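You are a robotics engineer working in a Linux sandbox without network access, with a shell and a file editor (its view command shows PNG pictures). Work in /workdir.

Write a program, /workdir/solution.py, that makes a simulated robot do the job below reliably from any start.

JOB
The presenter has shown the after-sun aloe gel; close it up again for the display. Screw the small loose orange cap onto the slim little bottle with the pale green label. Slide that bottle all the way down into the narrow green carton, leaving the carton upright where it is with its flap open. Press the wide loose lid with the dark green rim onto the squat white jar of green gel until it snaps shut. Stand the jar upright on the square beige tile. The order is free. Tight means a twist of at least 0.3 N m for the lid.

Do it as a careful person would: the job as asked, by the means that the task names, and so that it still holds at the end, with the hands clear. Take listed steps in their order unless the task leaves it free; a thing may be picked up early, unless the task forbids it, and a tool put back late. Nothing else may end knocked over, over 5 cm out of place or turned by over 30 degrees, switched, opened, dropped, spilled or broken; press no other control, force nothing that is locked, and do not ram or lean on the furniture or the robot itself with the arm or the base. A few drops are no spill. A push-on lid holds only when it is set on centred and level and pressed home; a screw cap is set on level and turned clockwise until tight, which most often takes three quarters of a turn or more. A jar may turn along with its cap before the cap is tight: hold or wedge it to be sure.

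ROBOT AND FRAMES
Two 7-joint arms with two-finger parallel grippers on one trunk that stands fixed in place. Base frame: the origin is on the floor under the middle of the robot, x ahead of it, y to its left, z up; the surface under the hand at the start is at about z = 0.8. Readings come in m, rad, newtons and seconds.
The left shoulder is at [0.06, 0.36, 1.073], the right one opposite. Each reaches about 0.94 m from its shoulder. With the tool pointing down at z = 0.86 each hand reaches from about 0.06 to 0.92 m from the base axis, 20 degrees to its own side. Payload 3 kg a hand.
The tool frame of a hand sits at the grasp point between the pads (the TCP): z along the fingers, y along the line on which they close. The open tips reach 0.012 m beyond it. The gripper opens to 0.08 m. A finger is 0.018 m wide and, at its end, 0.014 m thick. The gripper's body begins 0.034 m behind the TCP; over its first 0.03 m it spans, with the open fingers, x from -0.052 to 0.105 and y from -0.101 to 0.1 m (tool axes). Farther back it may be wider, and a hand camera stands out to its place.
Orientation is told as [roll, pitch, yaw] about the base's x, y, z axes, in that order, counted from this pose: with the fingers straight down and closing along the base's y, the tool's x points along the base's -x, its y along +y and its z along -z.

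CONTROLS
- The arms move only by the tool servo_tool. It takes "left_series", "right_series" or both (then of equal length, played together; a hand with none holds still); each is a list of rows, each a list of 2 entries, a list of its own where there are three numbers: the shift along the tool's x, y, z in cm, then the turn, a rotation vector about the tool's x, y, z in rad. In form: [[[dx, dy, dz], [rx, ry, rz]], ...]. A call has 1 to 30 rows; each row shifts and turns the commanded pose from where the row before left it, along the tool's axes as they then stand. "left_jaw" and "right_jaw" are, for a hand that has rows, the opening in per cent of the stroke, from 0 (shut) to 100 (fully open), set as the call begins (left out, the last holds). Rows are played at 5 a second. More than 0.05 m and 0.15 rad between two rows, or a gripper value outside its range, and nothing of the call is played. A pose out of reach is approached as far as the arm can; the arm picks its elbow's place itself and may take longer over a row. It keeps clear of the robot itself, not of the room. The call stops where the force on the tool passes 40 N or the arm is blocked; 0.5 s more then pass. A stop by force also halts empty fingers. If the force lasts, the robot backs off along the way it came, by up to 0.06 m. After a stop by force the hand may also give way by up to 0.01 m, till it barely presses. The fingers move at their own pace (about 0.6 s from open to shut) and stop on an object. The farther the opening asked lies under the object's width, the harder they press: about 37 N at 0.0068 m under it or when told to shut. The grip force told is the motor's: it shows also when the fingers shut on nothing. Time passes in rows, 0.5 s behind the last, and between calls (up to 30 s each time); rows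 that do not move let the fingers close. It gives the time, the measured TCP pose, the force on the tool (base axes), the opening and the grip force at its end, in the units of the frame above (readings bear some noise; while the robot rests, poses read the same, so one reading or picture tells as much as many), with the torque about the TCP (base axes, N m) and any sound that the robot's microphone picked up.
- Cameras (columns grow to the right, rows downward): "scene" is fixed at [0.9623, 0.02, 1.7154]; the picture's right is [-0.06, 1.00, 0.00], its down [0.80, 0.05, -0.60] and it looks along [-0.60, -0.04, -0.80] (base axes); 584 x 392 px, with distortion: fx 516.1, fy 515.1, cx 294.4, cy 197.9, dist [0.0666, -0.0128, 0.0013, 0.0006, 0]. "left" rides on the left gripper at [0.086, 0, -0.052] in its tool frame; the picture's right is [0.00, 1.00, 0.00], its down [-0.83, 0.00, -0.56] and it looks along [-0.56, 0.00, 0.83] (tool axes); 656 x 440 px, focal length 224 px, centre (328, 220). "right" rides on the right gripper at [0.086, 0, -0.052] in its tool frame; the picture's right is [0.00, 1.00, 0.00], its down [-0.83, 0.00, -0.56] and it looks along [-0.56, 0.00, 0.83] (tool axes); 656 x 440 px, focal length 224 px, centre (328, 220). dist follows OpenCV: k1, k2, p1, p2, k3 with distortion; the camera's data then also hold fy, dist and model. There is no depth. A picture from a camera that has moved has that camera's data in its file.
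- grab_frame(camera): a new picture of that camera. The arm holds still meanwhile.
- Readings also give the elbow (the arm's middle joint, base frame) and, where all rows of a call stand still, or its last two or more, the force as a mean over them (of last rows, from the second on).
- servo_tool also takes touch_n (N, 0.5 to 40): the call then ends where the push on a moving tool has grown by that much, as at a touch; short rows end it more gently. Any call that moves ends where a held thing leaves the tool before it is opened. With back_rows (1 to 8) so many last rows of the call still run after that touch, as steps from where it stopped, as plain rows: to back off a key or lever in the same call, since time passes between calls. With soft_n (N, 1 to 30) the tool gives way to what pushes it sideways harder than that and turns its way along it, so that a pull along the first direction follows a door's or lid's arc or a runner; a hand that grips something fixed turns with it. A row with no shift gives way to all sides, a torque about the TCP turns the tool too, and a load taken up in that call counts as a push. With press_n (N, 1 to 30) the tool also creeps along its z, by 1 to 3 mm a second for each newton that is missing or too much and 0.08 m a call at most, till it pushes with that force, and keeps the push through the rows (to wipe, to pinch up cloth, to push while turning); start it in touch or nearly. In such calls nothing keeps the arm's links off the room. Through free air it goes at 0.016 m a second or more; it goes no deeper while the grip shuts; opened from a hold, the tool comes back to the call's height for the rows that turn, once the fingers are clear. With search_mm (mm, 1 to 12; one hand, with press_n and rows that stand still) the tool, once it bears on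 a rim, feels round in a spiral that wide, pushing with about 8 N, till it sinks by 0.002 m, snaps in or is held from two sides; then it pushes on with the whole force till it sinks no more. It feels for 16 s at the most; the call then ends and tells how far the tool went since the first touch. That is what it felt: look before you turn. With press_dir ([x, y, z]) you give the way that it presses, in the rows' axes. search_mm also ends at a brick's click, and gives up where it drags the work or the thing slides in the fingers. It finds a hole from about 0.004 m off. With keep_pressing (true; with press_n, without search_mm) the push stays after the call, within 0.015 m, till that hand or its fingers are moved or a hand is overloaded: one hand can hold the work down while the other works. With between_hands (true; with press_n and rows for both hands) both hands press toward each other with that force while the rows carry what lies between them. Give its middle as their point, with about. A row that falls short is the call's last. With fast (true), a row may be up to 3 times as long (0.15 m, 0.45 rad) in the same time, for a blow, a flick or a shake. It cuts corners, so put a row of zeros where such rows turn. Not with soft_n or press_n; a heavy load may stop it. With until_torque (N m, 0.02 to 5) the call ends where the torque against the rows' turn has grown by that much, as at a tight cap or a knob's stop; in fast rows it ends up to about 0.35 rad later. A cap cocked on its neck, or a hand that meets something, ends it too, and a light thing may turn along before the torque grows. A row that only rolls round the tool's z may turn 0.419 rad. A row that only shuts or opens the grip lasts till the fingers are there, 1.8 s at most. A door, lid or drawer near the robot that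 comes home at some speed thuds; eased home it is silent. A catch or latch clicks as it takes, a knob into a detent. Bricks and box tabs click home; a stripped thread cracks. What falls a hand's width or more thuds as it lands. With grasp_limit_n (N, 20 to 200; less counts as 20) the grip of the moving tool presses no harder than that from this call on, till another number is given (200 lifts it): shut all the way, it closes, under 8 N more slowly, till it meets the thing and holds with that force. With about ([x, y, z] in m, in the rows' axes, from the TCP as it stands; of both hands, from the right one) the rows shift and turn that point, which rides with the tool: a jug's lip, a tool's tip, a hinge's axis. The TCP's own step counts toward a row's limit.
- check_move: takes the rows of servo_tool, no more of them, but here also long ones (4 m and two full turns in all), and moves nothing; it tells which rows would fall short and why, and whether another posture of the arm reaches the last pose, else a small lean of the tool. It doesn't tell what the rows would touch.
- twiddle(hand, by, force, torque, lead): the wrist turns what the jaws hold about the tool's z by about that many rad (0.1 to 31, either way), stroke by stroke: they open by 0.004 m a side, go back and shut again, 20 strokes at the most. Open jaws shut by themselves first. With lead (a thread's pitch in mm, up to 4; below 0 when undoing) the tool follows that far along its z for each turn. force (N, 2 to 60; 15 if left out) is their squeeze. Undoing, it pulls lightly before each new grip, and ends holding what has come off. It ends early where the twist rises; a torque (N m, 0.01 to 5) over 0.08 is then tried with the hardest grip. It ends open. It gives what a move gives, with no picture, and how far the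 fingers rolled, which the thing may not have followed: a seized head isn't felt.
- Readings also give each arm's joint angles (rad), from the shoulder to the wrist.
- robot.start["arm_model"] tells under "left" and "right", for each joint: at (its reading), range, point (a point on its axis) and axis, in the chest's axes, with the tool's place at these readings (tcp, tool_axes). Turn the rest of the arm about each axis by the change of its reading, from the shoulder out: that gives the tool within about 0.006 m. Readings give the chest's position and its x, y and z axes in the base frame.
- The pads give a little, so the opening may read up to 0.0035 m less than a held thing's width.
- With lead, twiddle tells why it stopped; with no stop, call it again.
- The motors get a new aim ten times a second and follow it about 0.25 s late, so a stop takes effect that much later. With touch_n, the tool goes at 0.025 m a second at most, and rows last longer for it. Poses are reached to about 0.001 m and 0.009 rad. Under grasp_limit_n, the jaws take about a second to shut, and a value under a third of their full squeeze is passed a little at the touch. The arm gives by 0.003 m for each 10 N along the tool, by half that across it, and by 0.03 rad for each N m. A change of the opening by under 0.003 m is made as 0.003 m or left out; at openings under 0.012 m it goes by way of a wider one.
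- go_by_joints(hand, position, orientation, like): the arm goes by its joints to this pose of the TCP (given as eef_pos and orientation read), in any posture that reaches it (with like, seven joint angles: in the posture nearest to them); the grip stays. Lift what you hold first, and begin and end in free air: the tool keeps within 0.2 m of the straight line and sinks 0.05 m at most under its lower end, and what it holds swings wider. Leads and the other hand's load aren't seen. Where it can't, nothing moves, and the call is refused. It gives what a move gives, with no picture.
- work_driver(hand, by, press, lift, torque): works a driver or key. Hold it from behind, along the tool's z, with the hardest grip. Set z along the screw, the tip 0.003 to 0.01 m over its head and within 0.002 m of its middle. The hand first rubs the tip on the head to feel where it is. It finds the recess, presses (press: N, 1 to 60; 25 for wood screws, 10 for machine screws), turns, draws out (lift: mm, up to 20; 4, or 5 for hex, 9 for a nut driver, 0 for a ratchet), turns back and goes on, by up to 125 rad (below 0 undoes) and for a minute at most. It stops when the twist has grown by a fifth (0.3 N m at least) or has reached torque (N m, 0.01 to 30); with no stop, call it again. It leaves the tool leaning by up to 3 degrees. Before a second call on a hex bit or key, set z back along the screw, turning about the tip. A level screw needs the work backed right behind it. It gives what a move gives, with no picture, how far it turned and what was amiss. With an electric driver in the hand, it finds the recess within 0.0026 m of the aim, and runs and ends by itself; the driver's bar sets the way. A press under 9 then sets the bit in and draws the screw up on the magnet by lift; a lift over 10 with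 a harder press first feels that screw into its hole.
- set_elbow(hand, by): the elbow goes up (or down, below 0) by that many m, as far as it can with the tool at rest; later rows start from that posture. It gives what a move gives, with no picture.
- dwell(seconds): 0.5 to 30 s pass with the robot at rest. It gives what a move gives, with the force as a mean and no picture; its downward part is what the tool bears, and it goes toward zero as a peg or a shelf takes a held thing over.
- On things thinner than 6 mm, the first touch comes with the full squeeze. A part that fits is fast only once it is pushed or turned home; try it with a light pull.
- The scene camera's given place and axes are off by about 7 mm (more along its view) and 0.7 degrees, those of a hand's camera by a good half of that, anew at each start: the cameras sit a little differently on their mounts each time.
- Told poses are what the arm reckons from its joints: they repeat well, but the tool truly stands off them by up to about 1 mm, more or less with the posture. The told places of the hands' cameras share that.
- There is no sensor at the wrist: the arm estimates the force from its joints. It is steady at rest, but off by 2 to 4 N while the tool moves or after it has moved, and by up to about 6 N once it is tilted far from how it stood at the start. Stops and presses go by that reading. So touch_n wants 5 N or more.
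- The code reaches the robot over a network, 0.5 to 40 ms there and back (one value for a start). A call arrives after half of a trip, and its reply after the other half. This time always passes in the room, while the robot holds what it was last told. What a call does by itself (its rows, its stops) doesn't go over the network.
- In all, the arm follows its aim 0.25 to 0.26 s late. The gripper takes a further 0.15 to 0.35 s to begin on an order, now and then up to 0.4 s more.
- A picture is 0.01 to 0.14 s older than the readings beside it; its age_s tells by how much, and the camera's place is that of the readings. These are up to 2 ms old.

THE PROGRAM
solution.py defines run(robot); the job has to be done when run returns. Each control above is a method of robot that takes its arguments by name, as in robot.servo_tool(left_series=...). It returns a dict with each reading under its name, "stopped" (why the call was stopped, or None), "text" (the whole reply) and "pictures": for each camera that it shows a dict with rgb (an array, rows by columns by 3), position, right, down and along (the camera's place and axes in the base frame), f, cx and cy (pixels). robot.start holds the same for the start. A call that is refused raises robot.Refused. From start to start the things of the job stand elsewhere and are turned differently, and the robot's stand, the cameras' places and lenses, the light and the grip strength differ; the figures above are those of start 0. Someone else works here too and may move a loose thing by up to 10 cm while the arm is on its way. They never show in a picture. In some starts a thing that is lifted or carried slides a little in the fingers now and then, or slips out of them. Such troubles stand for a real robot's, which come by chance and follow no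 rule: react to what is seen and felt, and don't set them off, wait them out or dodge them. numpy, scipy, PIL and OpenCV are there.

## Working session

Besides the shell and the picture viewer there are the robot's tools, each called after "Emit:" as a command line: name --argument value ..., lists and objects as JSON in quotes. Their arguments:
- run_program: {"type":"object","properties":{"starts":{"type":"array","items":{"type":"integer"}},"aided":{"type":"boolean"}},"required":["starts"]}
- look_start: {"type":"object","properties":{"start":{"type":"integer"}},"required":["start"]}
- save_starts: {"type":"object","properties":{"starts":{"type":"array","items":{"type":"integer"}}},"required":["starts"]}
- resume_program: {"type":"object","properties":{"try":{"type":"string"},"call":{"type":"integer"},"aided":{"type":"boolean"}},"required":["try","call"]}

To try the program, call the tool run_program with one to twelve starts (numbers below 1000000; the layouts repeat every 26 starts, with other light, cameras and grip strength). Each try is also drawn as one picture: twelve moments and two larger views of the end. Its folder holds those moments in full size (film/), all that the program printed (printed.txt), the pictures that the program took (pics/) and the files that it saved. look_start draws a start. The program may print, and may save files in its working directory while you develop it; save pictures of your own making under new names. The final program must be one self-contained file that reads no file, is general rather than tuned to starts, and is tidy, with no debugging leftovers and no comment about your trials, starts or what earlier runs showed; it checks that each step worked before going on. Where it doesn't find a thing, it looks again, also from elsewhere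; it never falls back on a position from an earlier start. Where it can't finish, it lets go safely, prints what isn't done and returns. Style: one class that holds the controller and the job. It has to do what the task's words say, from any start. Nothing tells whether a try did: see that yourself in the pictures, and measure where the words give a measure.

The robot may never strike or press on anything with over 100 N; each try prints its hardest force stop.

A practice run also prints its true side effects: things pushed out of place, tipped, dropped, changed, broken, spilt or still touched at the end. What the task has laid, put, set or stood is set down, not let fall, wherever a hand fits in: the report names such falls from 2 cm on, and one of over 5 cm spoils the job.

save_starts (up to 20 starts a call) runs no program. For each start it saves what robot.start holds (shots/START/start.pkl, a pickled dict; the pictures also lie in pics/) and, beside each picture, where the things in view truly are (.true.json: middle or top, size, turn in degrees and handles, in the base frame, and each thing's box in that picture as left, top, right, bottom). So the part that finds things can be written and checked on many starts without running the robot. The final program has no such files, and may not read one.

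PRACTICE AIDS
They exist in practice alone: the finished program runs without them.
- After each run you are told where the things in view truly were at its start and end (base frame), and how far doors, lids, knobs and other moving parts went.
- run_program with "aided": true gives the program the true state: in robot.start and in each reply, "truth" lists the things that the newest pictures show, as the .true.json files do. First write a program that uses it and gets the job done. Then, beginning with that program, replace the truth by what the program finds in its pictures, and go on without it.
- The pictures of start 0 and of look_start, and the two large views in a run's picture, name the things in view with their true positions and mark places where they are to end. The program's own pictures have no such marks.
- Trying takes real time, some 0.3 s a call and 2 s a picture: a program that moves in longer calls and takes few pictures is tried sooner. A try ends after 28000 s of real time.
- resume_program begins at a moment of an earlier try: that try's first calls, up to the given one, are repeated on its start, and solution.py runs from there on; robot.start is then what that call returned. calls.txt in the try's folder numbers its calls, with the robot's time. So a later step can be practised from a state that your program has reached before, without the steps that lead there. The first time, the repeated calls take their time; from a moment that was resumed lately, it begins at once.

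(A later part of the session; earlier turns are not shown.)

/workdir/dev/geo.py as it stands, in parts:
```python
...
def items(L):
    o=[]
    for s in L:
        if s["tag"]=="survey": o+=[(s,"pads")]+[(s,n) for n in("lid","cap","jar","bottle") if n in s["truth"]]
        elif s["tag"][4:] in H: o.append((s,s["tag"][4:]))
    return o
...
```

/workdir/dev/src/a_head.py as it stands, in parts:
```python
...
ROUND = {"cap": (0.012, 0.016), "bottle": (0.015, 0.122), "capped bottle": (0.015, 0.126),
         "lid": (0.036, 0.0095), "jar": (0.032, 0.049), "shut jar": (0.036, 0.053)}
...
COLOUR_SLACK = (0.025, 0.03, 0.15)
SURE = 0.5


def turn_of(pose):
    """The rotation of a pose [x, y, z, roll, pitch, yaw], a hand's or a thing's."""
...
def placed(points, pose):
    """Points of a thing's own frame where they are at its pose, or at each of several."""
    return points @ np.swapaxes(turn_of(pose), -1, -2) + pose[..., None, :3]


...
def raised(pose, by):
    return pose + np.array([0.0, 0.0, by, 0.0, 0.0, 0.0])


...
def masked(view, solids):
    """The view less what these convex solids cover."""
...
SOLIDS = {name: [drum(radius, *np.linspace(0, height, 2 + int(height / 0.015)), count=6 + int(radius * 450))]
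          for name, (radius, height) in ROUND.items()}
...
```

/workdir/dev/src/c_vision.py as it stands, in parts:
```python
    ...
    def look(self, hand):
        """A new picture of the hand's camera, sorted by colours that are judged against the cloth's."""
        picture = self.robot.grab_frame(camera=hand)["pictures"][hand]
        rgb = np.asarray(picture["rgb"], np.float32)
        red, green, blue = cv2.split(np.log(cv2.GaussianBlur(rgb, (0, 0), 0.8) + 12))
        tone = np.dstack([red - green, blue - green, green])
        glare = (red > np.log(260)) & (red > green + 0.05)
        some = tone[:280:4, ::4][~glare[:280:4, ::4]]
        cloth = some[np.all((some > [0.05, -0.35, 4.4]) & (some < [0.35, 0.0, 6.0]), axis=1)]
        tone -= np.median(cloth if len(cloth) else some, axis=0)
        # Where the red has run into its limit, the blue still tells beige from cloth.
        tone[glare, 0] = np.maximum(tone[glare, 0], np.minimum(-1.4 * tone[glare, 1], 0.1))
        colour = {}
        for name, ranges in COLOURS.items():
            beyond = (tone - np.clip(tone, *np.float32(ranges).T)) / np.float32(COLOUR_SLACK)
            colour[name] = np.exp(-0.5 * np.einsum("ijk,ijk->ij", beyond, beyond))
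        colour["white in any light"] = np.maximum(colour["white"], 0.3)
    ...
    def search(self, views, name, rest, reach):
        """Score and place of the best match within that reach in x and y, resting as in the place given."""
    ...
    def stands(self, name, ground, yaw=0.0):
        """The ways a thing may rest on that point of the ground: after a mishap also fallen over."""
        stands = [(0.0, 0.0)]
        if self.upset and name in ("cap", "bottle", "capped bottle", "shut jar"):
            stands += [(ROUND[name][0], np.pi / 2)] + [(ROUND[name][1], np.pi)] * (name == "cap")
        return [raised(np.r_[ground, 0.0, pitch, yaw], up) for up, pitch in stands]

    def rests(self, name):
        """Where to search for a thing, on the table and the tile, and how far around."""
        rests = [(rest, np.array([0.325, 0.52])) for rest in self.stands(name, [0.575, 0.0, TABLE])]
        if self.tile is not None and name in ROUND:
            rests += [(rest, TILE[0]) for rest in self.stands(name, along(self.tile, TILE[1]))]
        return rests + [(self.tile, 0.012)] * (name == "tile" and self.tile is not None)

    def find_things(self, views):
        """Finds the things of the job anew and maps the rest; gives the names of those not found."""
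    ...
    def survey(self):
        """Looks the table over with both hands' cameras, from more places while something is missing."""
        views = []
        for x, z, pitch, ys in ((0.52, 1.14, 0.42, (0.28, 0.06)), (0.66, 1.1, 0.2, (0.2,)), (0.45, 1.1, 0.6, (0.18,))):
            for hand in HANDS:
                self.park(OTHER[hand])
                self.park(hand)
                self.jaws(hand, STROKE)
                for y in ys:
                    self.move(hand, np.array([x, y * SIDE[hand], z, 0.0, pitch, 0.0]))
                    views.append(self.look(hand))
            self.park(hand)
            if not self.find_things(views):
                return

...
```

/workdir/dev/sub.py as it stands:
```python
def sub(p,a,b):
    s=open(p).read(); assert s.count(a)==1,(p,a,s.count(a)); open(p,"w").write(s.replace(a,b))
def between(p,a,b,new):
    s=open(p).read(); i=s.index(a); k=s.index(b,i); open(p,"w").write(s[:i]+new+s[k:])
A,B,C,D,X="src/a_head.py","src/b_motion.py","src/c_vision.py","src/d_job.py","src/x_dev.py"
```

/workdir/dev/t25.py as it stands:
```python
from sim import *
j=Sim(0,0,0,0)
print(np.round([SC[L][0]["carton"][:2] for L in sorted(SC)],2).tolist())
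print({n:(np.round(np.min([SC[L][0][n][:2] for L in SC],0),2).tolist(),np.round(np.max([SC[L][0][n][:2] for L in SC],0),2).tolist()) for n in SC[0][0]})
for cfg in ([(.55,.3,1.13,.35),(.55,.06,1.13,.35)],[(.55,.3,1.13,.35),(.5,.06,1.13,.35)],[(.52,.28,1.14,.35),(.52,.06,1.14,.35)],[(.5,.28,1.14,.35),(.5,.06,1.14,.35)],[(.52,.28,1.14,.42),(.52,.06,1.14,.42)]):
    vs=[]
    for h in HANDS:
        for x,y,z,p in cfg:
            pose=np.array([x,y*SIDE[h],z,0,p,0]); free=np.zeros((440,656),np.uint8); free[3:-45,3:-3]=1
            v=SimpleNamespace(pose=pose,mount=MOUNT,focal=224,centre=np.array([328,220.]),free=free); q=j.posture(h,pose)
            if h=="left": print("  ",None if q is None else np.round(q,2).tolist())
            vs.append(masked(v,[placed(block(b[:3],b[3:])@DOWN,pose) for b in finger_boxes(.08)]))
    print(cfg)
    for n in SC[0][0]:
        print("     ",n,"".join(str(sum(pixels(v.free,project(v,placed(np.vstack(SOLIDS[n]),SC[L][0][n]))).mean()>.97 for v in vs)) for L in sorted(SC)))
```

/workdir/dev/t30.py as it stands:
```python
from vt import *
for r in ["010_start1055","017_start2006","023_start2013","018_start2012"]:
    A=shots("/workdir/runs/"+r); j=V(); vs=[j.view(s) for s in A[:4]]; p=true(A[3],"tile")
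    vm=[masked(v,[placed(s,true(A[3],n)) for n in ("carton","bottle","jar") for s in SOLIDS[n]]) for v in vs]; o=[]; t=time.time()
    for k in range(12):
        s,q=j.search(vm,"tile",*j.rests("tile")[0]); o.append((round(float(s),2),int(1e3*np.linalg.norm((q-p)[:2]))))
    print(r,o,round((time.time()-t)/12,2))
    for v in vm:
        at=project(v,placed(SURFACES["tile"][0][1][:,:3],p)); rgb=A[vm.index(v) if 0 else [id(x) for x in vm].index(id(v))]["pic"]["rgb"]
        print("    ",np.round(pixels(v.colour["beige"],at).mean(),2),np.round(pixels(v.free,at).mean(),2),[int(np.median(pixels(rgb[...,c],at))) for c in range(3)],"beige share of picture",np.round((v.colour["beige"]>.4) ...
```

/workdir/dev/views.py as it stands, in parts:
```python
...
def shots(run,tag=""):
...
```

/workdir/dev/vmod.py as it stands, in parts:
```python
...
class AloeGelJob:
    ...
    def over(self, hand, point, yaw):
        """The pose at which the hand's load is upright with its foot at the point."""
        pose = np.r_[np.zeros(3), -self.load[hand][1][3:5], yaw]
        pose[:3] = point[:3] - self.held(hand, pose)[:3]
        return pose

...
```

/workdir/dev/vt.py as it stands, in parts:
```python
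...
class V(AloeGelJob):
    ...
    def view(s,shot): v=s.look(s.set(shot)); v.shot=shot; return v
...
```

View /workdir/dev/v/a.png

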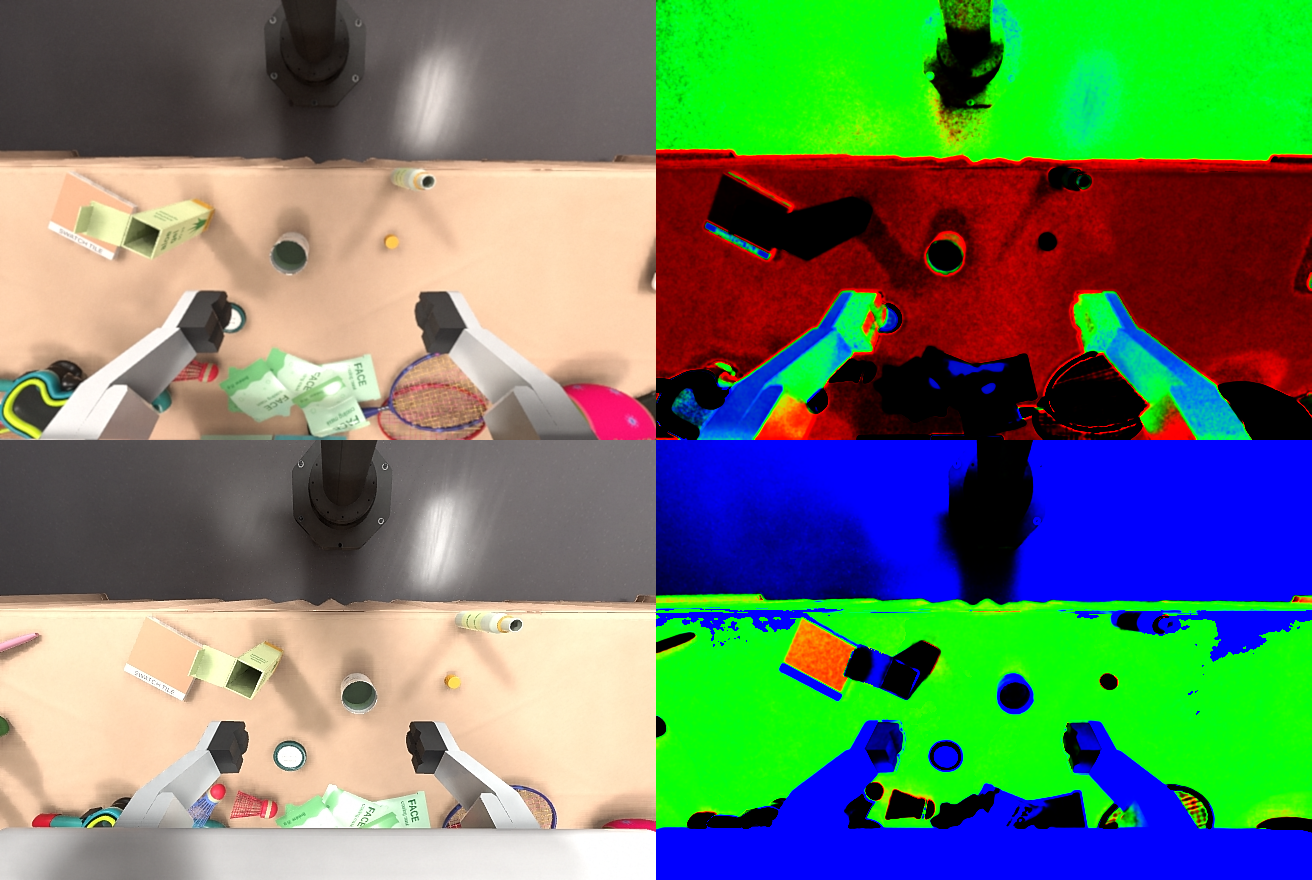

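```bash
cd /workdir/dev && cat > t32.py <<'E'
from vt import *
R={}
for r in sorted(glob.glob("/workdir/runs/009*")+glob.glob("/workdir/runs/01[016-8]*")+glob.glob("/workdir/runs/02[03]*")): R[r.split("start")[1]]=r
rows=[]
for r in R.values():
    try: A=shots(r)
    except Exception: continue
    for s in [s for s in A if s["tag"]=="survey"][1:4:2]:
        rgb=np.float32(s["pic"]["rgb"]); red,green,blue=cv2.split(np.log(cv2.GaussianBlur(rgb,(0,0),.8)+12)); t=np.dstack([red-green,blue-green,green])
        a=t[175:280].reshape(-1,3); gl=(red[175:280].ravel()>np.log(260)); c=np.median(a[~gl&(a[:,0]>.1)],0); f=np.median(t[5:30,20:250].reshape(-1,3),0); hi=t[:100].reshape(-1,3); hi=hi[(hi[:,2]>4.4)&(hi[:,0]<c[0]-.1)]
        rows.append([*c,*f,gl.mean(),*(np.median(hi,0)[:2] if len(hi)>200 else f[:2])])
rows=np.array(rows); np.set_printoptions(precision=3,suppress=True,linewidth=200); print(len(rows)); print(np.percentile(rows,[0,5,50,95,100],axis=0))
E
python t32.py; sed -i 's/^for cfg in .*/for cfg in ([(.55,.3,1.13,.3),(.53,.06,1.13,.42)],[(.55,.3,1.13,.35),(.53,.06,1.13,.42)],[(.53,.28,1.14,.42),(.55,.06,1.13,.3)]):/' t25.py && python t25.py | tail -27
```

```text
84
[[ 0.108 -0.246  4.88  -0.042 -0.173  4.014  0.    -0.044 -0.284]
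 [ 0.131 -0.175  5.065  0.012 -0.162  4.122  0.    -0.012 -0.071]
 [ 0.173 -0.147  5.225  0.044  0.021  4.331  0.     0.034  0.021]
 [ 0.21  -0.11   5.336  0.189  0.06   5.146  0.493  0.072  0.058]
 [ 0.313 -0.098  5.346  0.215  0.077  5.276  0.65   0.171  0.077]]
   [0.09, -0.01, 0.02, 1.88, 0.03, 1.57, 0.1]
   [0.42, 0.24, 0.08, 1.56, 0.18, 1.7, 0.49]
[(0.55, 0.3, 1.13, 0.3), (0.53, 0.06, 1.13, 0.42)]
      carton 333133333333232223333232
      bottle 334334333433433333331342
      jar 433443443433334434443444
      lid 444424444444444444344444
      cap 333343333333333333333333
      tile 333433334342232343334333
   [0.09, 0.02, 0.02, 1.84, 0.04, 1.62, 0.1]
   [0.42, 0.24, 0.08, 1.56, 0.18, 1.7, 0.49]
[(0.55, 0.3, 1.13, 0.35), (0.53, 0.06, 1.13, 0.42)]
      carton 333133333333233333333233
      bottle 334334333433433333332343
      jar 433443444433334434443444
      lid 444424444444444444344444
      cap 333343333333333333433333
      tile 343433334344333343434333
   [0.12, 0.02, 0.02, 1.82, 0.06, 1.72, 0.14]
   [0.42, 0.22, 0.09, 1.59, 0.13, 1.59, 0.49]
[(0.53, 0.28, 1.14, 0.42), (0.55, 0.06, 1.13, 0.3)]
      carton 332133334344231423444142
      bottle 234434334434443333331241
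      jar 434433444443334434443444
      lid 424423443444444443344434
      cap 333344334333434434443443
      tile 344434344342132343434333
```

```bash
cd /workdir/dev && python - <<'E'
from sub import *
sub(C,"(some < [0.35, 0.0, 6.0])","(some < [0.4, -0.05, 6.0])")
sub(C,"        for x, z, pitch, ys in ((0.52, 1.14, 0.42, (0.28, 0.06)), (0.66, 1.1, 0.2, (0.2,)), (0.45, 1.1, 0.6, (0.18,))):\n","        for lookouts in LOOKOUTS:\n")
sub(C,"                for y in ys:\n","                for x, y, z, pitch in lookouts:\n")
sub(A,"SURE = 0.5\n","""SURE = 0.5
# The left hand's x, y, z and pitch for each round of looking over the table.
LOOKOUTS = [[(0.55, 0.3, 1.13, 0.33), (0.52, 0.06, 1.14, 0.42)], [(0.66, 0.2, 1.1, 0.2)], [(0.45, 0.18, 1.1, 0.6)]]
""")
E
python -c "import vt"; python t30.py | grep -v "^  "; time python t29.py
```

```text
010_start1055 [(0.89, 2), (0.89, 2), (0.9, 2), (0.89, 2), (0.89, 2), (0.89, 2), (0.89, 2), (0.89, 2), (0.89, 2), (0.89, 2), (0.89, 2), (0.89, 2)] 0.37
017_start2006 [(0.96, 2), (0.96, 2), (0.96, 2), (0.95, 2), (0.96, 2), (0.95, 2), (0.95, 2), (0.96, 2), (0.95, 2), (0.96, 2), (0.96, 2), (0.96, 2)] 0.29
023_start2013 [(0.81, 3), (0.81, 3), (0.81, 3), (0.81, 3), (0.81, 3), (0.81, 3), (0.81, 3), (0.81, 3), (0.81, 3), (0.81, 3), (0.81, 3), (0.81, 3)] 0.27
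018_start2012 [(0.9, 1), (0.9, 1), (0.9, 1), (0.9, 1), (0.9, 1), (0.9, 1), (0.9, 1), (0.9, 1), (0.9, 1), (0.9, 1), (0.9, 1), (0.9, 1)] 0.29
010_start1059 [0.81, 0.84, 0.9, 0.84, 0.84, 0.91] [0.12, 0.24, 0.21, 0.13, 0.06, 0.87, 0.27, 0.13] []
023_start2013 [0.85, 0.73, 0.93, 0.75, 0.92, 0.81] [0.22, 0.28, 0.25, 0.13, 0.08, 0.19, 0.2, 0.54] []
020_start2014 [0.87, 0.86, 0.96, 0.86, 0.94, 0.85] [0.14, 0.35, 0.23, 0.13, 0.11, 0.24, 0.22, 0.47] []
020_start2015 [0.96, 0.89, 0.97, 0.93, 0.97, 0.95] [0.11, 0.31, 0.19, 0.19, 0.12, 0.91, 0.25, 0.5] []
023_start2016 [0.94, 0.82, 0.91, 0.93, 0.94, 0.89] [0.19, 0.34, 0.21, 0.11, 0.12, 0.8, 0.33, 0.52] []
018_start2017 [0.77, 0.85, 0.82, 0.82, 0.85, 0.82] [0.1, 0.24, 0.06, 0.16, 0.07, 0.84, 0.28, 0.02] []
023_start2018 [0.83, 0.87, 0.89, 0.85, 0.93, 0.88] [0.12, 0.34, 0.19, 0.22, 0.11, 0.89, 0.38, 0.18] []
020_start2023 [0.84, 0.88, 0.88, 0.89, 0.92, 0.9] [0.17, 0.3, 0.22, 0.12, 0.07, 0.89, 0.23, 0.05] []
020_start2025 [0.97, 0.93, 0.97, 0.96, 0.95, 0.92] [0.16, 0.29, 0.07, 0.15, 0.1, 0.9, 0.31, 0.03] []
34 [0.77 0.73 0.77 0.75 0.84 0.81] [0.22 0.38 0.28 0.25 0.13 0.91 0.38 0.54]
real	2m49.830s
user	5m1.422s
sys	0m3.088s
```

```bash
cd /workdir/dev && python - <<'E'
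from sub import *
sub(C,'''        return [raised(np.r_[ground, 0.0, pitch, yaw], up) for up, pitch in stands]''',
'''        if self.upset and name == "lid":
            stands += [(ROUND[name][0] * np.sin(pitch), pitch) for pitch in (0.8, 0.95, 1.1)]
        return [raised(np.r_[ground, 0.0, pitch, yaw], up) for up, pitch in stands]''')
sub(C,"after a mishap also fallen over.","after a mishap also fallen over or leaning.")
E
cat > t33.py <<'E'
from vt import *
for r in ["023_start2020","023_start2011","023_start2010","023_start2018"]:
    A=shots("/workdir/runs/"+r); j=V(); [j.view(s) for s in A[:4]]
    k=[i for i,s in enumerate(A) if s["load"] and s["load"][0]=="lid"][0]; S=[s for s in A[k:] if s["tag"]=="survey"][:4]
    vs=[j.view(s) for s in S]; j.upset=True; j.begun={"shut jar","full carton","capped bottle"}; t=time.time(); m=j.find_things(vs); t=time.time()-t
    vm=[masked(v,[placed(s,p) for n,p in j.at.items() if n not in("lid","tile") for s in SOLIDS[n]]) for v in vs]
    print(r,S[0]["call"],m,round(t,1),{n:np.round(p,3).tolist() for n,p in j.at.items() if "jar" in n or n=="lid"},S[3]["truth"]["lid"]["centre"],S[3]["truth"]["lid"]["tilt"],[round(float(j.search(vm,"lid",*q)[0]),2) for q in j.rests("lid")])
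E
python t33.py; grep -n "" ../runs/023_start2020/calls.txt | sed -n '118,140p' | tr '\n' ';'; grep -n "DROP" -A2 ../runs/023_start2020/out.txt ../runs/023_start2011/out.txt | cut -c1-100
```

```text
023_start2020 117 [] 4.8 {'jar': [0.579, 0.14, 0.8, 0.0, 0.0, 0.0], 'lid': [0.804, -0.274, 0.829, 0.0, 0.95, 5.866]} [0.594, 0.099, 0.832] 56 [0.37, 0.47, 0.57, 0.49]
023_start2011 158 [] 6.4 {'jar': [0.601, 0.06, 0.8, 0.0, 0.0, 0.0], 'lid': [0.608, 0.026, 0.8, 0.0, 0.0, 0.0]} [0.6, 0.016, 0.831] 52 [0.62, 0.64, 0.6, 0.55]
023_start2010 104 [] 3.3 {'jar': [0.432, 0.153, 0.8, 0.0, 0.0, 0.0], 'lid': [0.547, 0.052, 0.8, 0.0, 0.0, 0.0]} [0.545, 0.052, 0.805] 0 [0.99, 0.6, 0.59, 0.53]
023_start2018 88 [] 5.1 {'jar': [0.405, 0.242, 0.8, 0.0, 0.0, 0.0], 'lid': [0.482, 0.15, 0.8, 0.0, 0.0, 0.0]} [0.484, 0.149, 0.805] 0 [0.8, 0.51, 0.52, 0.51]
118:118 188.1 s servo_tool;119:119 188.1 s grab_frame;120:120 191.4 s servo_tool;121:121 193.7 s servo_tool;122:122 196.5 s servo_tool;123:123 196.6 s grab_frame;124:124 198.6 s servo_tool;125:125 198.6 s grab_frame;126:126 202.6 s servo_tool;127:127 205.6 s servo_tool;128:128 208.6 s servo_tool;129:129 208.6 s grab_frame;130:130 212.4 s servo_tool;131:131 213.9 s servo_tool;132:132 216.9 s servo_tool;133:133 216.9 s grab_frame;134:134 220.0 s servo_tool;135:135 225.0 s servo_tool;136:136 228.3 s servo_tool;137:137 229.8 s servo_tool;138:138 229.8 s grab_frame;139:139 232.4 s servo_tool;140:140 233.2 s servo_tool;../runs/023_start2020/out.txt:136:  # DROP lid
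../runs/023_start2020/out.txt-137-111 t176 approach/travel r [0.5814,0.1327,0.9266][-0.002,0.002,0.6
../runs/023_start2020/out.txt-138-112 t177 approach/travel r [0.5814,0.1327,0.9266][-0.002,0.002,0.6
--
../runs/023_start2011/out.txt:188:  # DROP lid
../runs/023_start2011/out.txt-189-152 t247 approach/travel r [0.6002,0.0535,0.9269][-0.004,0.0,-0.50
../runs/023_start2011/out.txt-190-153 t249 approach/travel r [0.6002,0.0535,0.9268][-0.004,0.0,-0.50
```

```bash
cd /workdir/dev; ls; wc -l src/*; cat build.sh; ls /workdir/runs | tail -20
```

```text
base.py
build.sh
cal.pkl
col.py
common.py
dl.sh
draw.py
e1.py
e2.py
e3.py
geo.py
geo2.py
kin.py
lg.sh
mkscenes.py
mont.py
old
plan.py
rect.py
scenes.pkl
short.py
sim.py
src
sub.py
t1.py
t10.py
t11.py
t12.py
t13.py
t14.py
t15.py
t16.py
t17.py
t18.py
t19.py
t2.py
t20.py
t21.py
t22.py
t23.py
t24.py
t25.py
t26.py
t27.py
t28.py
t29.py
t3.py
t30.py
t31.py
t32.py
t33.py
t4.py
t5.py
t6.py
t7.py
t8.py
t9.py
tw.py
tw2.py
v
views.py
vmod.py
vt.py
  270 src/a_head.py
  198 src/b_motion.py
  255 src/c_vision.py
  429 src/d_job.py
   63 src/x_aided.py
   58 src/x_dev.py
   27 src/y_drop.py
   16 src/y_elbow.py
    4 src/y_plain.py
    6 src/y_upset.py
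    4 src/z_run.py
 1330 total
#!/bin/bash
# build.sh final | build.sh TAIL
cd /workdir/dev/src
if [ "$1" = final ]; then cat a_head.py b_motion.py c_vision.py d_job.py z_run.py > ../../solution.py
else cat a_head.py b_motion.py c_vision.py d_job.py x_dev.py y_$1.py > ../../solution.py; fi
python -m py_compile ../../solution.py && wc -l ../../solution.py
020_start2019
020_start2020
020_start2021
020_start2022
020_start2023
020_start2024
020_start2025
021_start2010
021_start2011
021_start2013
021_start2015
021_start2019
021_start2021
022_start2001
023_start2010
023_start2011
023_start2013
023_start2016
023_start2018
023_start2020
```

```bash
cd /workdir/dev; cat src/a_head.py src/b_motion.py
```

```text
from contextlib import suppress
from itertools import combinations
from types import SimpleNamespace

import cv2
import numpy as np
from scipy.ndimage import binary_opening, map_coordinates
from scipy.optimize import least_squares
from scipy.spatial.transform import Rotation

HANDS = ("left", "right")
OTHER = {"left": "right", "right": "left"}
SIDE = {"left": 1.0, "right": -1.0}
DOWN = np.diag([-1.0, 1.0, -1.0])
STILL = [[0.0, 0.0, 0.0], [0.0, 0.0, 0.0]]
STROKE = 0.08
TIP = 0.012
TABLE = 0.8
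HIGH = 1.14
TIGHT = 0.33

# Radius and height of the round things.
ROUND = {"cap": (0.012, 0.016), "bottle": (0.015, 0.122), "capped bottle": (0.015, 0.126),
         "lid": (0.036, 0.0095), "jar": (0.032, 0.049), "shut jar": (0.036, 0.053)}
# Height of the TCP over the thing's foot, the width gripped there and the opening to come with.
GRIP = {"cap": (0.0142, 0.024, 0.044), "bottle": (0.121, 0.0175, 0.044),
        "capped bottle": (0.124, 0.024, 0.044), "lid": (0.0142, 0.072, 0.08),
        "jar": (0.035, 0.064, 0.08), "shut jar": (0.05, 0.072, 0.08)}
# The body and the top of a thing that has been closed, and the height of the top's foot.
CLOSED = {"capped bottle": ("bottle", "cap", 0.11), "shut jar": ("jar", "lid", 0.044)}
PARTS = {"capped bottle": ("cap",), "shut jar": ("lid",), "full carton": ("bottle", "cap")}
CARTON = (0.020, 0.023, 0.136)
TILE = (0.06, 0.012)
LEANS = (-0.45, -0.3, -0.15, 0.15, 0.3)
STEEP = (0.8,)
END_TO_END = (0.008, 0.016)
# The hand and the wrist without the fingers: low and high corners of boxes in the tool frame.
HAND_BOXES = [[-0.026, -0.104, -0.125, 0.026, 0.104, -0.034],
              [-0.053, -0.018, -0.088, 0.0, 0.018, -0.048],
              [0.0, -0.016, -0.105, 0.108, 0.016, -0.05],
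              [-0.047, -0.047, -0.31, 0.047, 0.047, -0.11],
              [-0.03, -0.097, -0.168, 0.03, 0.097, -0.11]]

# A hand camera's place and axes as built, in the hand's frame (the base's axes when it points down).
MOUNT = (DOWN @ [0.0864, 0.0, -0.0521], DOWN @ [[0, -0.8269, -0.5623], [1, 0, 0], [0, -0.5623, 0.8269]])
# Ranges of log(red / green), log(blue / green) and log(green), each less the cloth's.
COLOURS = {"cloth": ((-0.03, 0.03), (-0.03, 0.03), (-0.9, 0.6)),
           "beige": ((0.06, 0.14), (-0.12, -0.02), (-0.7, 0.5)),
           "orange": ((0.0, 0.35), (-1.5, -0.38), (-1.1, 0.6)),
           "amber": ((-0.07, 0.35), (-1.5, -0.14), (-1.1, 0.8)),
           "teal": ((-1.2, -0.28), (0.03, 0.35), (-2.5, -0.3)),
           "white": ((-0.24, -0.07), (0.0, 0.2), (-0.7, 0.7)),
           "pale": ((-0.27, -0.1), (-0.3, -0.08), (-0.8, 0.7)),
           "bleached": ((-0.27, -0.1), (-0.1, 0.0), (-0.8, 0.9)),
           "deep": ((-0.5, -0.14), (-0.4, 0.1), (-3.0, -0.35))}
COLOUR_SLACK = (0.025, 0.03, 0.15)
SURE = 0.5
# The left hand's x, y, z and pitch for each round of looking over the table.
LOOKOUTS = [[(0.55, 0.3, 1.13, 0.33), (0.52, 0.06, 1.14, 0.42)], [(0.66, 0.2, 1.1, 0.2)], [(0.45, 0.18, 1.1, 0.6)]]


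def turn_of(pose):
    """The rotation of a pose [x, y, z, roll, pitch, yaw], a hand's or a thing's."""
    return Rotation.from_euler("xyz", pose[..., 3:]).as_matrix()


def axes(pose):
    """The tool's axes, as columns."""
    return turn_of(pose) @ DOWN


def placed(points, pose):
    """Points of a thing's own frame where they are at its pose, or at each of several."""
    return points @ np.swapaxes(turn_of(pose), -1, -2) + pose[..., None, :3]


def along(place, height):
    """The point of a thing's axis at that height over its foot."""
    return placed(np.array([0.0, 0.0, height]), place)[0]


def lies(place):
    """Whether a thing at that place is on its side."""
    return 0 < place[4] < np.pi


def lowest(name, place):
    return placed(SOLIDS[name][0], place)[:, 2].min()


def best_of(matches):
    """The match with the highest score."""
    return max(matches, key=lambda match: match[0])


def wrapped(angle):
    return (angle + np.pi) % (2 * np.pi) - np.pi


def raised(pose, by):
    return pose + np.array([0.0, 0.0, by, 0.0, 0.0, 0.0])


def backed(pose, by):
    """The pose drawn back along the fingers."""
    return pose - np.r_[by * axes(pose)[:, 2], 0.0, 0.0, 0.0]


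def way_out(pose, height):
    """The poses by which a hand draws back along its fingers and then rises to that height."""
    back = backed(pose, np.clip(height - pose[2], 0.0, 0.16))
    return [back, raised(back, max(height - back[2], 0.0))]


def between(start, goal, step, turn):
    """Evenly spaced poses after start, up to goal."""
    change = goal - start
    count = np.ceil(max(np.linalg.norm(change[:3]) / step, np.abs(change[3:]).sum() / turn, 1.0))
    return [start + change * share for share in np.arange(1, count + 1) / count]


def circle(count):
    angle = np.linspace(0.0, 2 * np.pi, count, endpoint=False)
    return np.c_[np.cos(angle), np.sin(angle), np.zeros(count)]


def drum(radius, *heights, count=36):
    return np.vstack([radius * circle(count) + [0, 0, z] for z in heights])


def block(low, high, counts=(2, 2, 2)):
    """A grid of points that fills a box."""
    return np.stack(np.meshgrid(*map(np.linspace, low, high, counts)), -1).reshape(-1, 3)


def finger_boxes(gap):
    return [[-0.0105, min(s * gap / 2, s * (gap / 2 + thick)), back, 0.0105, max(s * gap / 2, s * (gap / 2 + thick)), front]
            for s in (-1, 1) for thick, back, front in ((0.016, -0.014, TIP), (0.029, -0.036, -0.014))]


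def altered(view, **changes):
    return SimpleNamespace(**{**vars(view), **changes})


def eye(view):
    return placed(view.mount[0], view.pose)[0]


def project(view, points):
    local = (points - eye(view)) @ (turn_of(view.pose) @ view.mount[1])
    return view.focal * local[..., :2] / np.maximum(local[..., 2:], 1e-3) + view.centre


def pixels(image, at):
    """The image's values at these points; beyond it, those of its border."""
    at = np.clip(at + 0.5, 0, np.array(image.shape[::-1]) - 1).astype(int)
    return image[at[..., 1], at[..., 0]]


def masked(view, solids):
    """The view less what these convex solids cover."""
    free = view.free.copy()
    for points in solids:
        outline = cv2.convexHull(np.clip(project(view, points), -3000, 3000).round().astype(np.int32))
        cv2.fillConvexPoly(free, outline, 0)
        cv2.polylines(free, [outline], True, 0, 4)
    return altered(view, free=free)


# A surface is a row [point, normal] for each of its samples.

def facing(points, normal):
    return np.c_[points, np.broadcast_to(normal, points.shape)]


def wall(radius, low, high):
    return facing(drum(radius, *np.linspace(low, high, 3), count=12), drum(1.0, 0, 0, 0, count=12))


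def disc(inner, outer, height, up=1.0):
    return facing(np.vstack([drum(inner, height, count=6), drum(outer, height, count=10)]), [0, 0, up])


def panel(low, high):
    return facing(block(low, high, (4, 4, 1)), [0, 0, 1.0])


def carton_walls(low, high):
    return np.vstack([facing(block(np.r_[side - half, low], np.r_[side + half, high], counts), np.r_[np.sign(side), 0])
                      for s in (-1, 1) for side, half, counts in (
                          (np.array([s * CARTON[0], 0]), [0, 0.019], (1, 3, 3)),
                          (np.array([0, s * CARTON[1]]), [0.016, 0], (3, 1, 3)))])


def lid_surfaces(foot):
    return [("white", disc(0.008, 0.022, foot + 0.008)),
            ("teal", np.vstack([disc(0.03, 0.032, foot + 0.009), wall(0.035, foot + 0.003, foot + 0.006)]))]


def cap_surfaces(foot):
    side = wall(0.011, foot + 0.003, foot + 0.013)
    return [("amber", np.vstack([disc(0.003, 0.008, foot + 0.016), disc(0.0102, 0.0102, foot, -1.0), side])), ("orange", side)]


def lid_outlines(foot):
    return [("dark", facing(drum(0.0348, foot, foot + 0.0083), 0.0)), ("light", facing(drum(0.0258, foot + 0.0077), [0, 0, 1.0]))]


CARTON_SOLIDS = [block([-CARTON[0], -CARTON[1], 0.0], CARTON, (4, 4, 11)),
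                 np.array([[CARTON[0] + out, y, CARTON[2] + up] for y in np.linspace(-CARTON[1], CARTON[1], 4)
                           for out, up in ((0.0, 0.0), (0.013, 0.003), (0.026, 0.005), (0.04, 0.008), (0.042, 0.022))])]
# Points all over the convex parts of each thing. The tile's lie within it, as fingers may come close to it.
SOLIDS = {name: [drum(radius, *np.linspace(0, height, 2 + int(height / 0.015)), count=6 + int(radius * 450))]
          for name, (radius, height) in ROUND.items()}
SOLIDS.update({"carton": CARTON_SOLIDS, "full carton": CARTON_SOLIDS,
               "tile": [block([-0.052, -0.052, 0.001], [0.052, 0.052, 0.001], (13, 13, 1))]})
BODY = [("pale", wall(0.014, 0.03, 0.07)), ("white", np.vstack([wall(0.014, 0.008, 0.018), wall(0.014, 0.082, 0.096)]))]
BOX = [("pale", carton_walls(0.025, 0.128)), ("pale", panel([0.025, -0.018, 0.139], [0.054, 0.018, 0.139]))]
# The coloured surfaces by which each thing is known. The middle of the first is the one to look for.
SURFACES = {
    "cap": cap_surfaces(0.0),
    "bottle": BODY + [("deep", disc(0.001, 0.003, 0.122)), ("amber", facing(drum(0.0108, 0.1062, count=12), 0.7 * circle(12) + [0, 0, 0.3]))],
    "capped bottle": cap_surfaces(0.11) + BODY,
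    "lid": lid_surfaces(0.0),
    "jar": [("deep", disc(0.006, 0.016, 0.04)), ("white", np.vstack([wall(0.031, 0.012, 0.044), disc(0.031, 0.031, 0.049)]))],
    "shut jar": lid_surfaces(0.044) + [("white in any light", wall(0.031, 0.008, 0.028))],
    "carton": [("deep", panel([-0.012, -0.015, 0.136], [0.012, 0.015, 0.136])), ("deep", disc(0.002, 0.005, 0.128))] + BOX,
    "full carton": [("amber", disc(0.002, 0.005, 0.128))] + BOX,
    "tile": [("beige", panel([-0.035, -0.055, 0.012], [0.055, 0.055, 0.012])),
             ("white", panel([-0.057, -0.055, 0.012], [-0.044, 0.055, 0.012])),
             ("cloth", facing(np.clip(drum(0.1, 0.0, count=24), -0.072, 0.072), [0, 0, 1.0]))],
}
LABEL = ("pale", np.vstack([facing(drum(0.0152, 0.0245), [0, 0, 1.0]), facing(drum(0.0152, 0.075), [0, 0, -1.0])]))
OPENING = ("dark", facing(block([-0.0177, -0.0208, 0.136], [0.0177, 0.0208, 0.136], (2, 2, 1)), 0.0))
FLAP = ("pale", np.array([[x, s * y, z, 0, 0, up] for s in (-1, 1) for x, y, z, up in (
    (0.02, 0.023, 0.136, -1), (0.04, 0.0233, 0.1395, 0), (0.0594, 0.023, 0.143, -1))]))
PADS = [block([-0.009, s * 0.04, -0.0095], [0.0102, s * 0.0492, 0.0046]) for s in (-1, 1)]
# Convex parts with a clear outline. A corner counts unless its normal is turned from the camera.
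OUTLINES = {
    "cap": [("orange", facing(drum(0.0116, 0.0003, 0.0154), 0.0))],
    "bottle": [LABEL, ("dark", facing(drum(0.0076, 0.122), [0, 0, 1.0])), ("orange", facing(drum(0.01185, 0.105), circle(36)))],
    "capped bottle": [LABEL, ("orange", facing(drum(0.0118, 0.1046, 0.1254), 0.0))],
    "lid": lid_outlines(0.0),
    "jar": [("dark", facing(drum(0.03045, 0.049), circle(36)))],
    "shut jar": lid_outlines(0.044),
    "carton": [OPENING, FLAP],
    "full carton": [OPENING, FLAP],
    "tile": [("beige", facing(block([-0.04, -0.06, 0.012], [0.06, 0.06, 0.012], (2, 2, 1)), 0.0))],
    "pads": [("dark", facing(pad - MOUNT[0], pad * [0, 1, 0] * (np.abs(pad) < 0.045))) for pad in PADS],
}


class AloeGelJob:
    def __init__(self, robot):
        self.robot = robot
        self.now = dict(robot.start)
        self.aim = {hand: self.pose(hand) for hand in HANDS}
        self.gap = {hand: STROKE for hand in HANDS}
        self.load = {hand: None for hand in HANDS}
        self.mount = {}
        self.at = {}
        self.tile = None
        self.clutter = np.zeros((0, 3))
        self.heard = ""
        self.begun = set()
        self.made_fast = set()
        self.upset = False
        self.slant = 0.0
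        self.chance = np.random.default_rng(0)

    # ---- Moving ----

    def pose(self, hand):
        """The measured pose, its yaw counted on through the wrist's whole range."""
        pose = np.array(self.now[hand + "_eef_pos"] + self.now[hand + "_orientation"], float)
        middle = self.mid_yaw(hand, pose)
        pose[5] = middle + wrapped(pose[5] - middle)
        return pose

    def opening(self, hand):
        return self.now[hand + "_opening"]

    def servo(self, hand, rows, **options):
        """Plays rows with one hand and returns why they were stopped, if they were."""
        reply = self.robot.servo_tool(**{hand + "_series": rows}, **options)
        self.now.update(reply)
        self.heard += str(reply.get("heard", ""))
        return reply["stopped"]

    def glide(self, hand, *goals, step=0.045, turn=0.14, **options):
        """Goes through the goals in straight lines; returns why it stopped early, or None."""
        path = [self.aim[hand]]
        for goal in goals:
            if not np.allclose(goal, path[-1]):
                path += between(path[-1], goal, step, turn)
        for begin in range(0, len(path) - 1, 30):
            part = path[begin:begin + 31]
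            rows = [[(axes(a).T @ (b - a)[:3] * 100).tolist(),
                     Rotation.from_matrix(axes(a).T @ axes(b)).as_rotvec().tolist()]
                    for a, b in zip(part, part[1:])]
            stopped = self.servo(hand, rows, **options)
            self.aim[hand] = self.pose(hand) if stopped else part[-1]
            if stopped:
                return stopped
        return None

    def move(self, hand, *goals, **options):
        """A move through free air, which has to arrive."""
        for way in (goals, goals[-1:]):
            stopped = self.glide(hand, *way, **options)
            self.check_loads()
            miss = self.pose(hand) - self.aim[hand]
            if stopped or np.linalg.norm(miss[:3]) > 0.012 or np.abs(miss[3:]).max() > 0.1:
                self.aim[hand] = self.pose(hand)
                raise RuntimeError(f"the {hand} hand did not arrive: {stopped or 'out of reach'}")
            self.aim[hand] = self.aim[hand] + 0.6 * miss
            if np.linalg.norm(miss[:3]) < 0.0025:
                return

    def touch(self, hand, goal, force=6.0, step=0.004):
        """Creeps toward the goal; true if something was met on the way."""
        stopped = self.glide(hand, goal, step=step, touch_n=force)
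        self.check_loads()
        return bool(stopped)

    def jaws(self, hand, gap):
        self.gap[hand] = gap
        if self.servo(hand, [STILL], **{hand + "_jaw": 100 * gap / STROKE}):
            self.aim[hand] = self.pose(hand)
            raise RuntimeError(f"the {hand} fingers met something")

    def check_loads(self):
        for hand in HANDS:
            if self.load[hand] and self.opening(hand) < 0.7 * self.gap[hand]:
                name, self.load[hand] = self.load[hand][0], None
                raise RuntimeError(f"the {name} slipped out of the {hand} hand")

    # ---- Reach ----

    def chain(self, hand, joints):
        """The TCP, the tool's axes, and each joint's point and axis at these joint angles."""
        model = self.robot.start["arm_model"][hand]
        turn, shift = np.eye(3), np.array(self.robot.start["chest position"])
        points, directions = [], []
        for point, axis, angle in zip(model["point"], model["axis"], joints - model["at"]):
            points.append(turn @ point + shift)
            directions.append(turn @ axis)
            step = cv2.Rodrigues(directions[-1] * angle)[0]
            turn, shift = step @ turn, step @ (shift - points[-1]) + points[-1]
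        return turn @ model["tcp"] + shift, turn @ np.transpose(model["tool_axes"]), np.array(points), np.array(directions)

    def posture(self, hand, pose):
        """Joint angles, elbow up and well inside their ranges, that reach the pose; else None."""
        joints = np.array(self.robot.start["arm_model"][hand]["at"])
        low, high = np.transpose(self.robot.start["arm_model"][hand]["range"]) + [[0.1], [-0.1]]
        low[3], high[3] = 0.7, high[3] + 0.06
        if 0.1 < abs(pose[4]) < 1.0:
            low[5] = 0.5
        home = np.array(self.robot.start[hand + "_eef_pos"] + self.robot.start[hand + "_orientation"])
        for goal in between(home, pose, 0.1, 0.35) + [pose] * 6:
            tcp, tool, points, directions = self.chain(hand, joints)
            miss = np.r_[goal[:3] - tcp, Rotation.from_matrix(axes(goal) @ tool.T).as_rotvec()]
            jacobian = np.vstack([np.cross(directions, tcp - points).T, directions.T])
            upright = -0.3 * joints * (np.arange(7) == 2)
            change = np.linalg.solve(jacobian @ jacobian.T + 1e-4 * np.eye(6), miss - jacobian @ upright)
            joints = np.clip(joints + upright + jacobian.T @ change, low, high)
        return joints if np.linalg.norm(miss) < 0.003 else None

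    def reaches(self, hand, *poses):
        return all(self.posture(hand, pose) is not None for pose in poses)

    def comes_to(self, hand, pose):
        """Whether the hand reaches the pose all the way in from high up."""
        return self.reaches(hand, *way_out(pose, HIGH)[::-1], backed(pose, 0.05), pose)

    def shoulder(self, hand):
        return self.chain(hand, np.zeros(7))[2][0]

    def bearing(self, hand, point):
        return np.arctan2(*(point[:2] - self.shoulder(hand)[:2])[::-1])

    def mid_yaw(self, hand, point):
        """The yaw over the point at which the last joint is in the middle of its range."""
        return self.bearing(hand, point) - SIDE[hand] * np.pi / 4

    # ---- Room ----

    def obstacles(self, skip=()):
        return np.vstack([placed(solid, self.at[name]) for name in self.at if name not in skip for solid in SOLIDS[name]]
                         + [np.zeros((0, 3))])

    def room(self, hand, poses, points, gap, laden=False, aloft=False):
        """The least distance of the hand from the points and the table, which only aloft counts for fingers and load."""
        boxes = HAND_BOXES + finger_boxes(gap)
        if laden and self.load[hand]:
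            name, grip = self.load[hand]
            solid = placed(SOLIDS[name][0], grip) @ DOWN
            boxes = boxes + [np.r_[solid.min(axis=0), solid.max(axis=0)]]
        boxes = np.array(boxes)
        middle, half = (boxes[:, 3:] + boxes[:, :3]) / 2, (boxes[:, 3:] - boxes[:, :3]) / 2
        shoulder, least = self.shoulder(hand), 0.1
        for pose in poses:
            tool = axes(pose)
            bottoms = pose[2] + middle @ tool[2] - half @ np.abs(tool[2])
            least = min(least, bottoms[:None if aloft else len(HAND_BOXES)].min() - TABLE)
            near = points[np.linalg.norm(points - pose[:3] + 0.1 * tool[:, 2], axis=1) < 0.3]
            if not len(near):
                continue
            beyond = np.abs(((near - pose[:3]) @ tool)[:, None] - middle) - half
            least = min(least, np.linalg.norm(np.maximum(beyond, 0), axis=2).min())
            flange = pose[:3] - 0.207 * tool[:, 2]
            across = np.cross(tool[:, 2], shoulder + [0, 0, 0.3] - flange)
            across /= np.linalg.norm(across)
            wrist = near - flange - 0.088 * np.cross(across, tool[:, 2])
            wrist -= np.outer(np.clip(wrist @ across, -0.08, 0.08), across)
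            least = min(least, np.linalg.norm(wrist, axis=1).min() - 0.06)
        return least

    def stances(self, hand, point, gap, skip=(), leans=(0.0,), yaws=None, least=0.01, laden=False):
        """The poses with the TCP at the point that the hand can come straight in to, the roomiest first."""
        points, bearing, middle = self.obstacles(skip), self.bearing(hand, point), self.mid_yaw(hand, point)
        yaws = middle + np.radians(np.arange(-150, 151, 10)) if yaws is None else middle + wrapped(np.array(yaws) - middle)
        ranked = []
        for lean in leans:
            for yaw in yaws[np.abs(yaws - middle) < 2.7]:
                pose = np.r_[point[:2], point[2] + TIP * (np.cos(lean) - 1) + 0.0105 * abs(np.sin(lean)), 0.0, lean, yaw]
                way = [backed(pose, by) for by in (0.0, 0.02, 0.045, 0.07, 0.1, 0.13, 0.16)]
                room = self.room(hand, way, points, gap, laden)
                if room >= least:
                    merit = min(room, 0.035) + 0.5 * min(self.room(hand, way[:1], self.clutter, gap, laden), 0.02)
                    ranked.append((0.003 * abs(yaw - bearing - self.slant) + 0.03 * abs(lean) - merit, pose))
        ranked.sort(key=lambda entry: entry[0])
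        return (pose for _, pose in ranked[:40] if self.comes_to(hand, pose))

    def stance(self, *arguments, **options):
        return next(self.stances(*arguments, **options), None)

    def travel(self, hand, goal):
        """Goes back, across and in to the goal, around things or no higher than it takes to keep clear."""
        start, points = self.aim[hand], np.vstack([self.obstacles(), self.clutter])
        aside = np.r_[goal[1] - start[1], start[0] - goal[0], np.zeros(4)]
        for height in np.arange(min(start[2], goal[2]), 1.3, 0.02):
            out, back = way_out(start, height), way_out(goal, height)[::-1]
            for share in (0.0, -0.2, 0.2, -0.4, 0.4):
                via = (out[-1] + back[0]) / 2 + share * aside
                if share and not (0.36 < via[0] < 0.65 and abs(via[1]) < 0.35):
                    continue
                way = between(out[-1], via, 0.015, 0.1) + between(via, back[0], 0.015, 0.1)
                if (self.room(hand, way, points, self.gap[hand], laden=True, aloft=True) > 0.02
                        and self.reaches(hand, out[-1], via, back[0])):
                    return self.move(hand, *out, via, *back, goal, step=0.03 if self.load[hand] else 0.045)
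        raise RuntimeError(f"the {hand} hand has no clear way")

    def park(self, hand):
        """Takes the hand up and to its own side, and the arm back to its usual posture."""
        rest = np.array([0.33, 0.56 * SIDE[hand], 1.2, 0.0, 0.0, 0.0])
        if np.abs(self.aim[hand] - rest).max() < 0.03:
            return
        self.glide(hand, *way_out(self.aim[hand], 1.06))
        self.aim[hand] = self.pose(hand)
        self.glide(hand, rest)
        usual = self.posture(hand, rest)
        if np.abs(self.now[hand + "_joint angles"] - usual).max() > 0.6 and self.pose(hand)[2] > 1.05:
            self.now.update(self.robot.go_by_joints(hand=hand, position=rest[:3].tolist(), orientation=[0, 0, 0], like=usual.tolist()))
            self.aim[hand] = rest
        if np.abs(self.pose(hand) - rest).max() > 0.03:
            self.aim[hand] = self.pose(hand)
            raise RuntimeError(f"the {hand} hand did not get out of the way")
```

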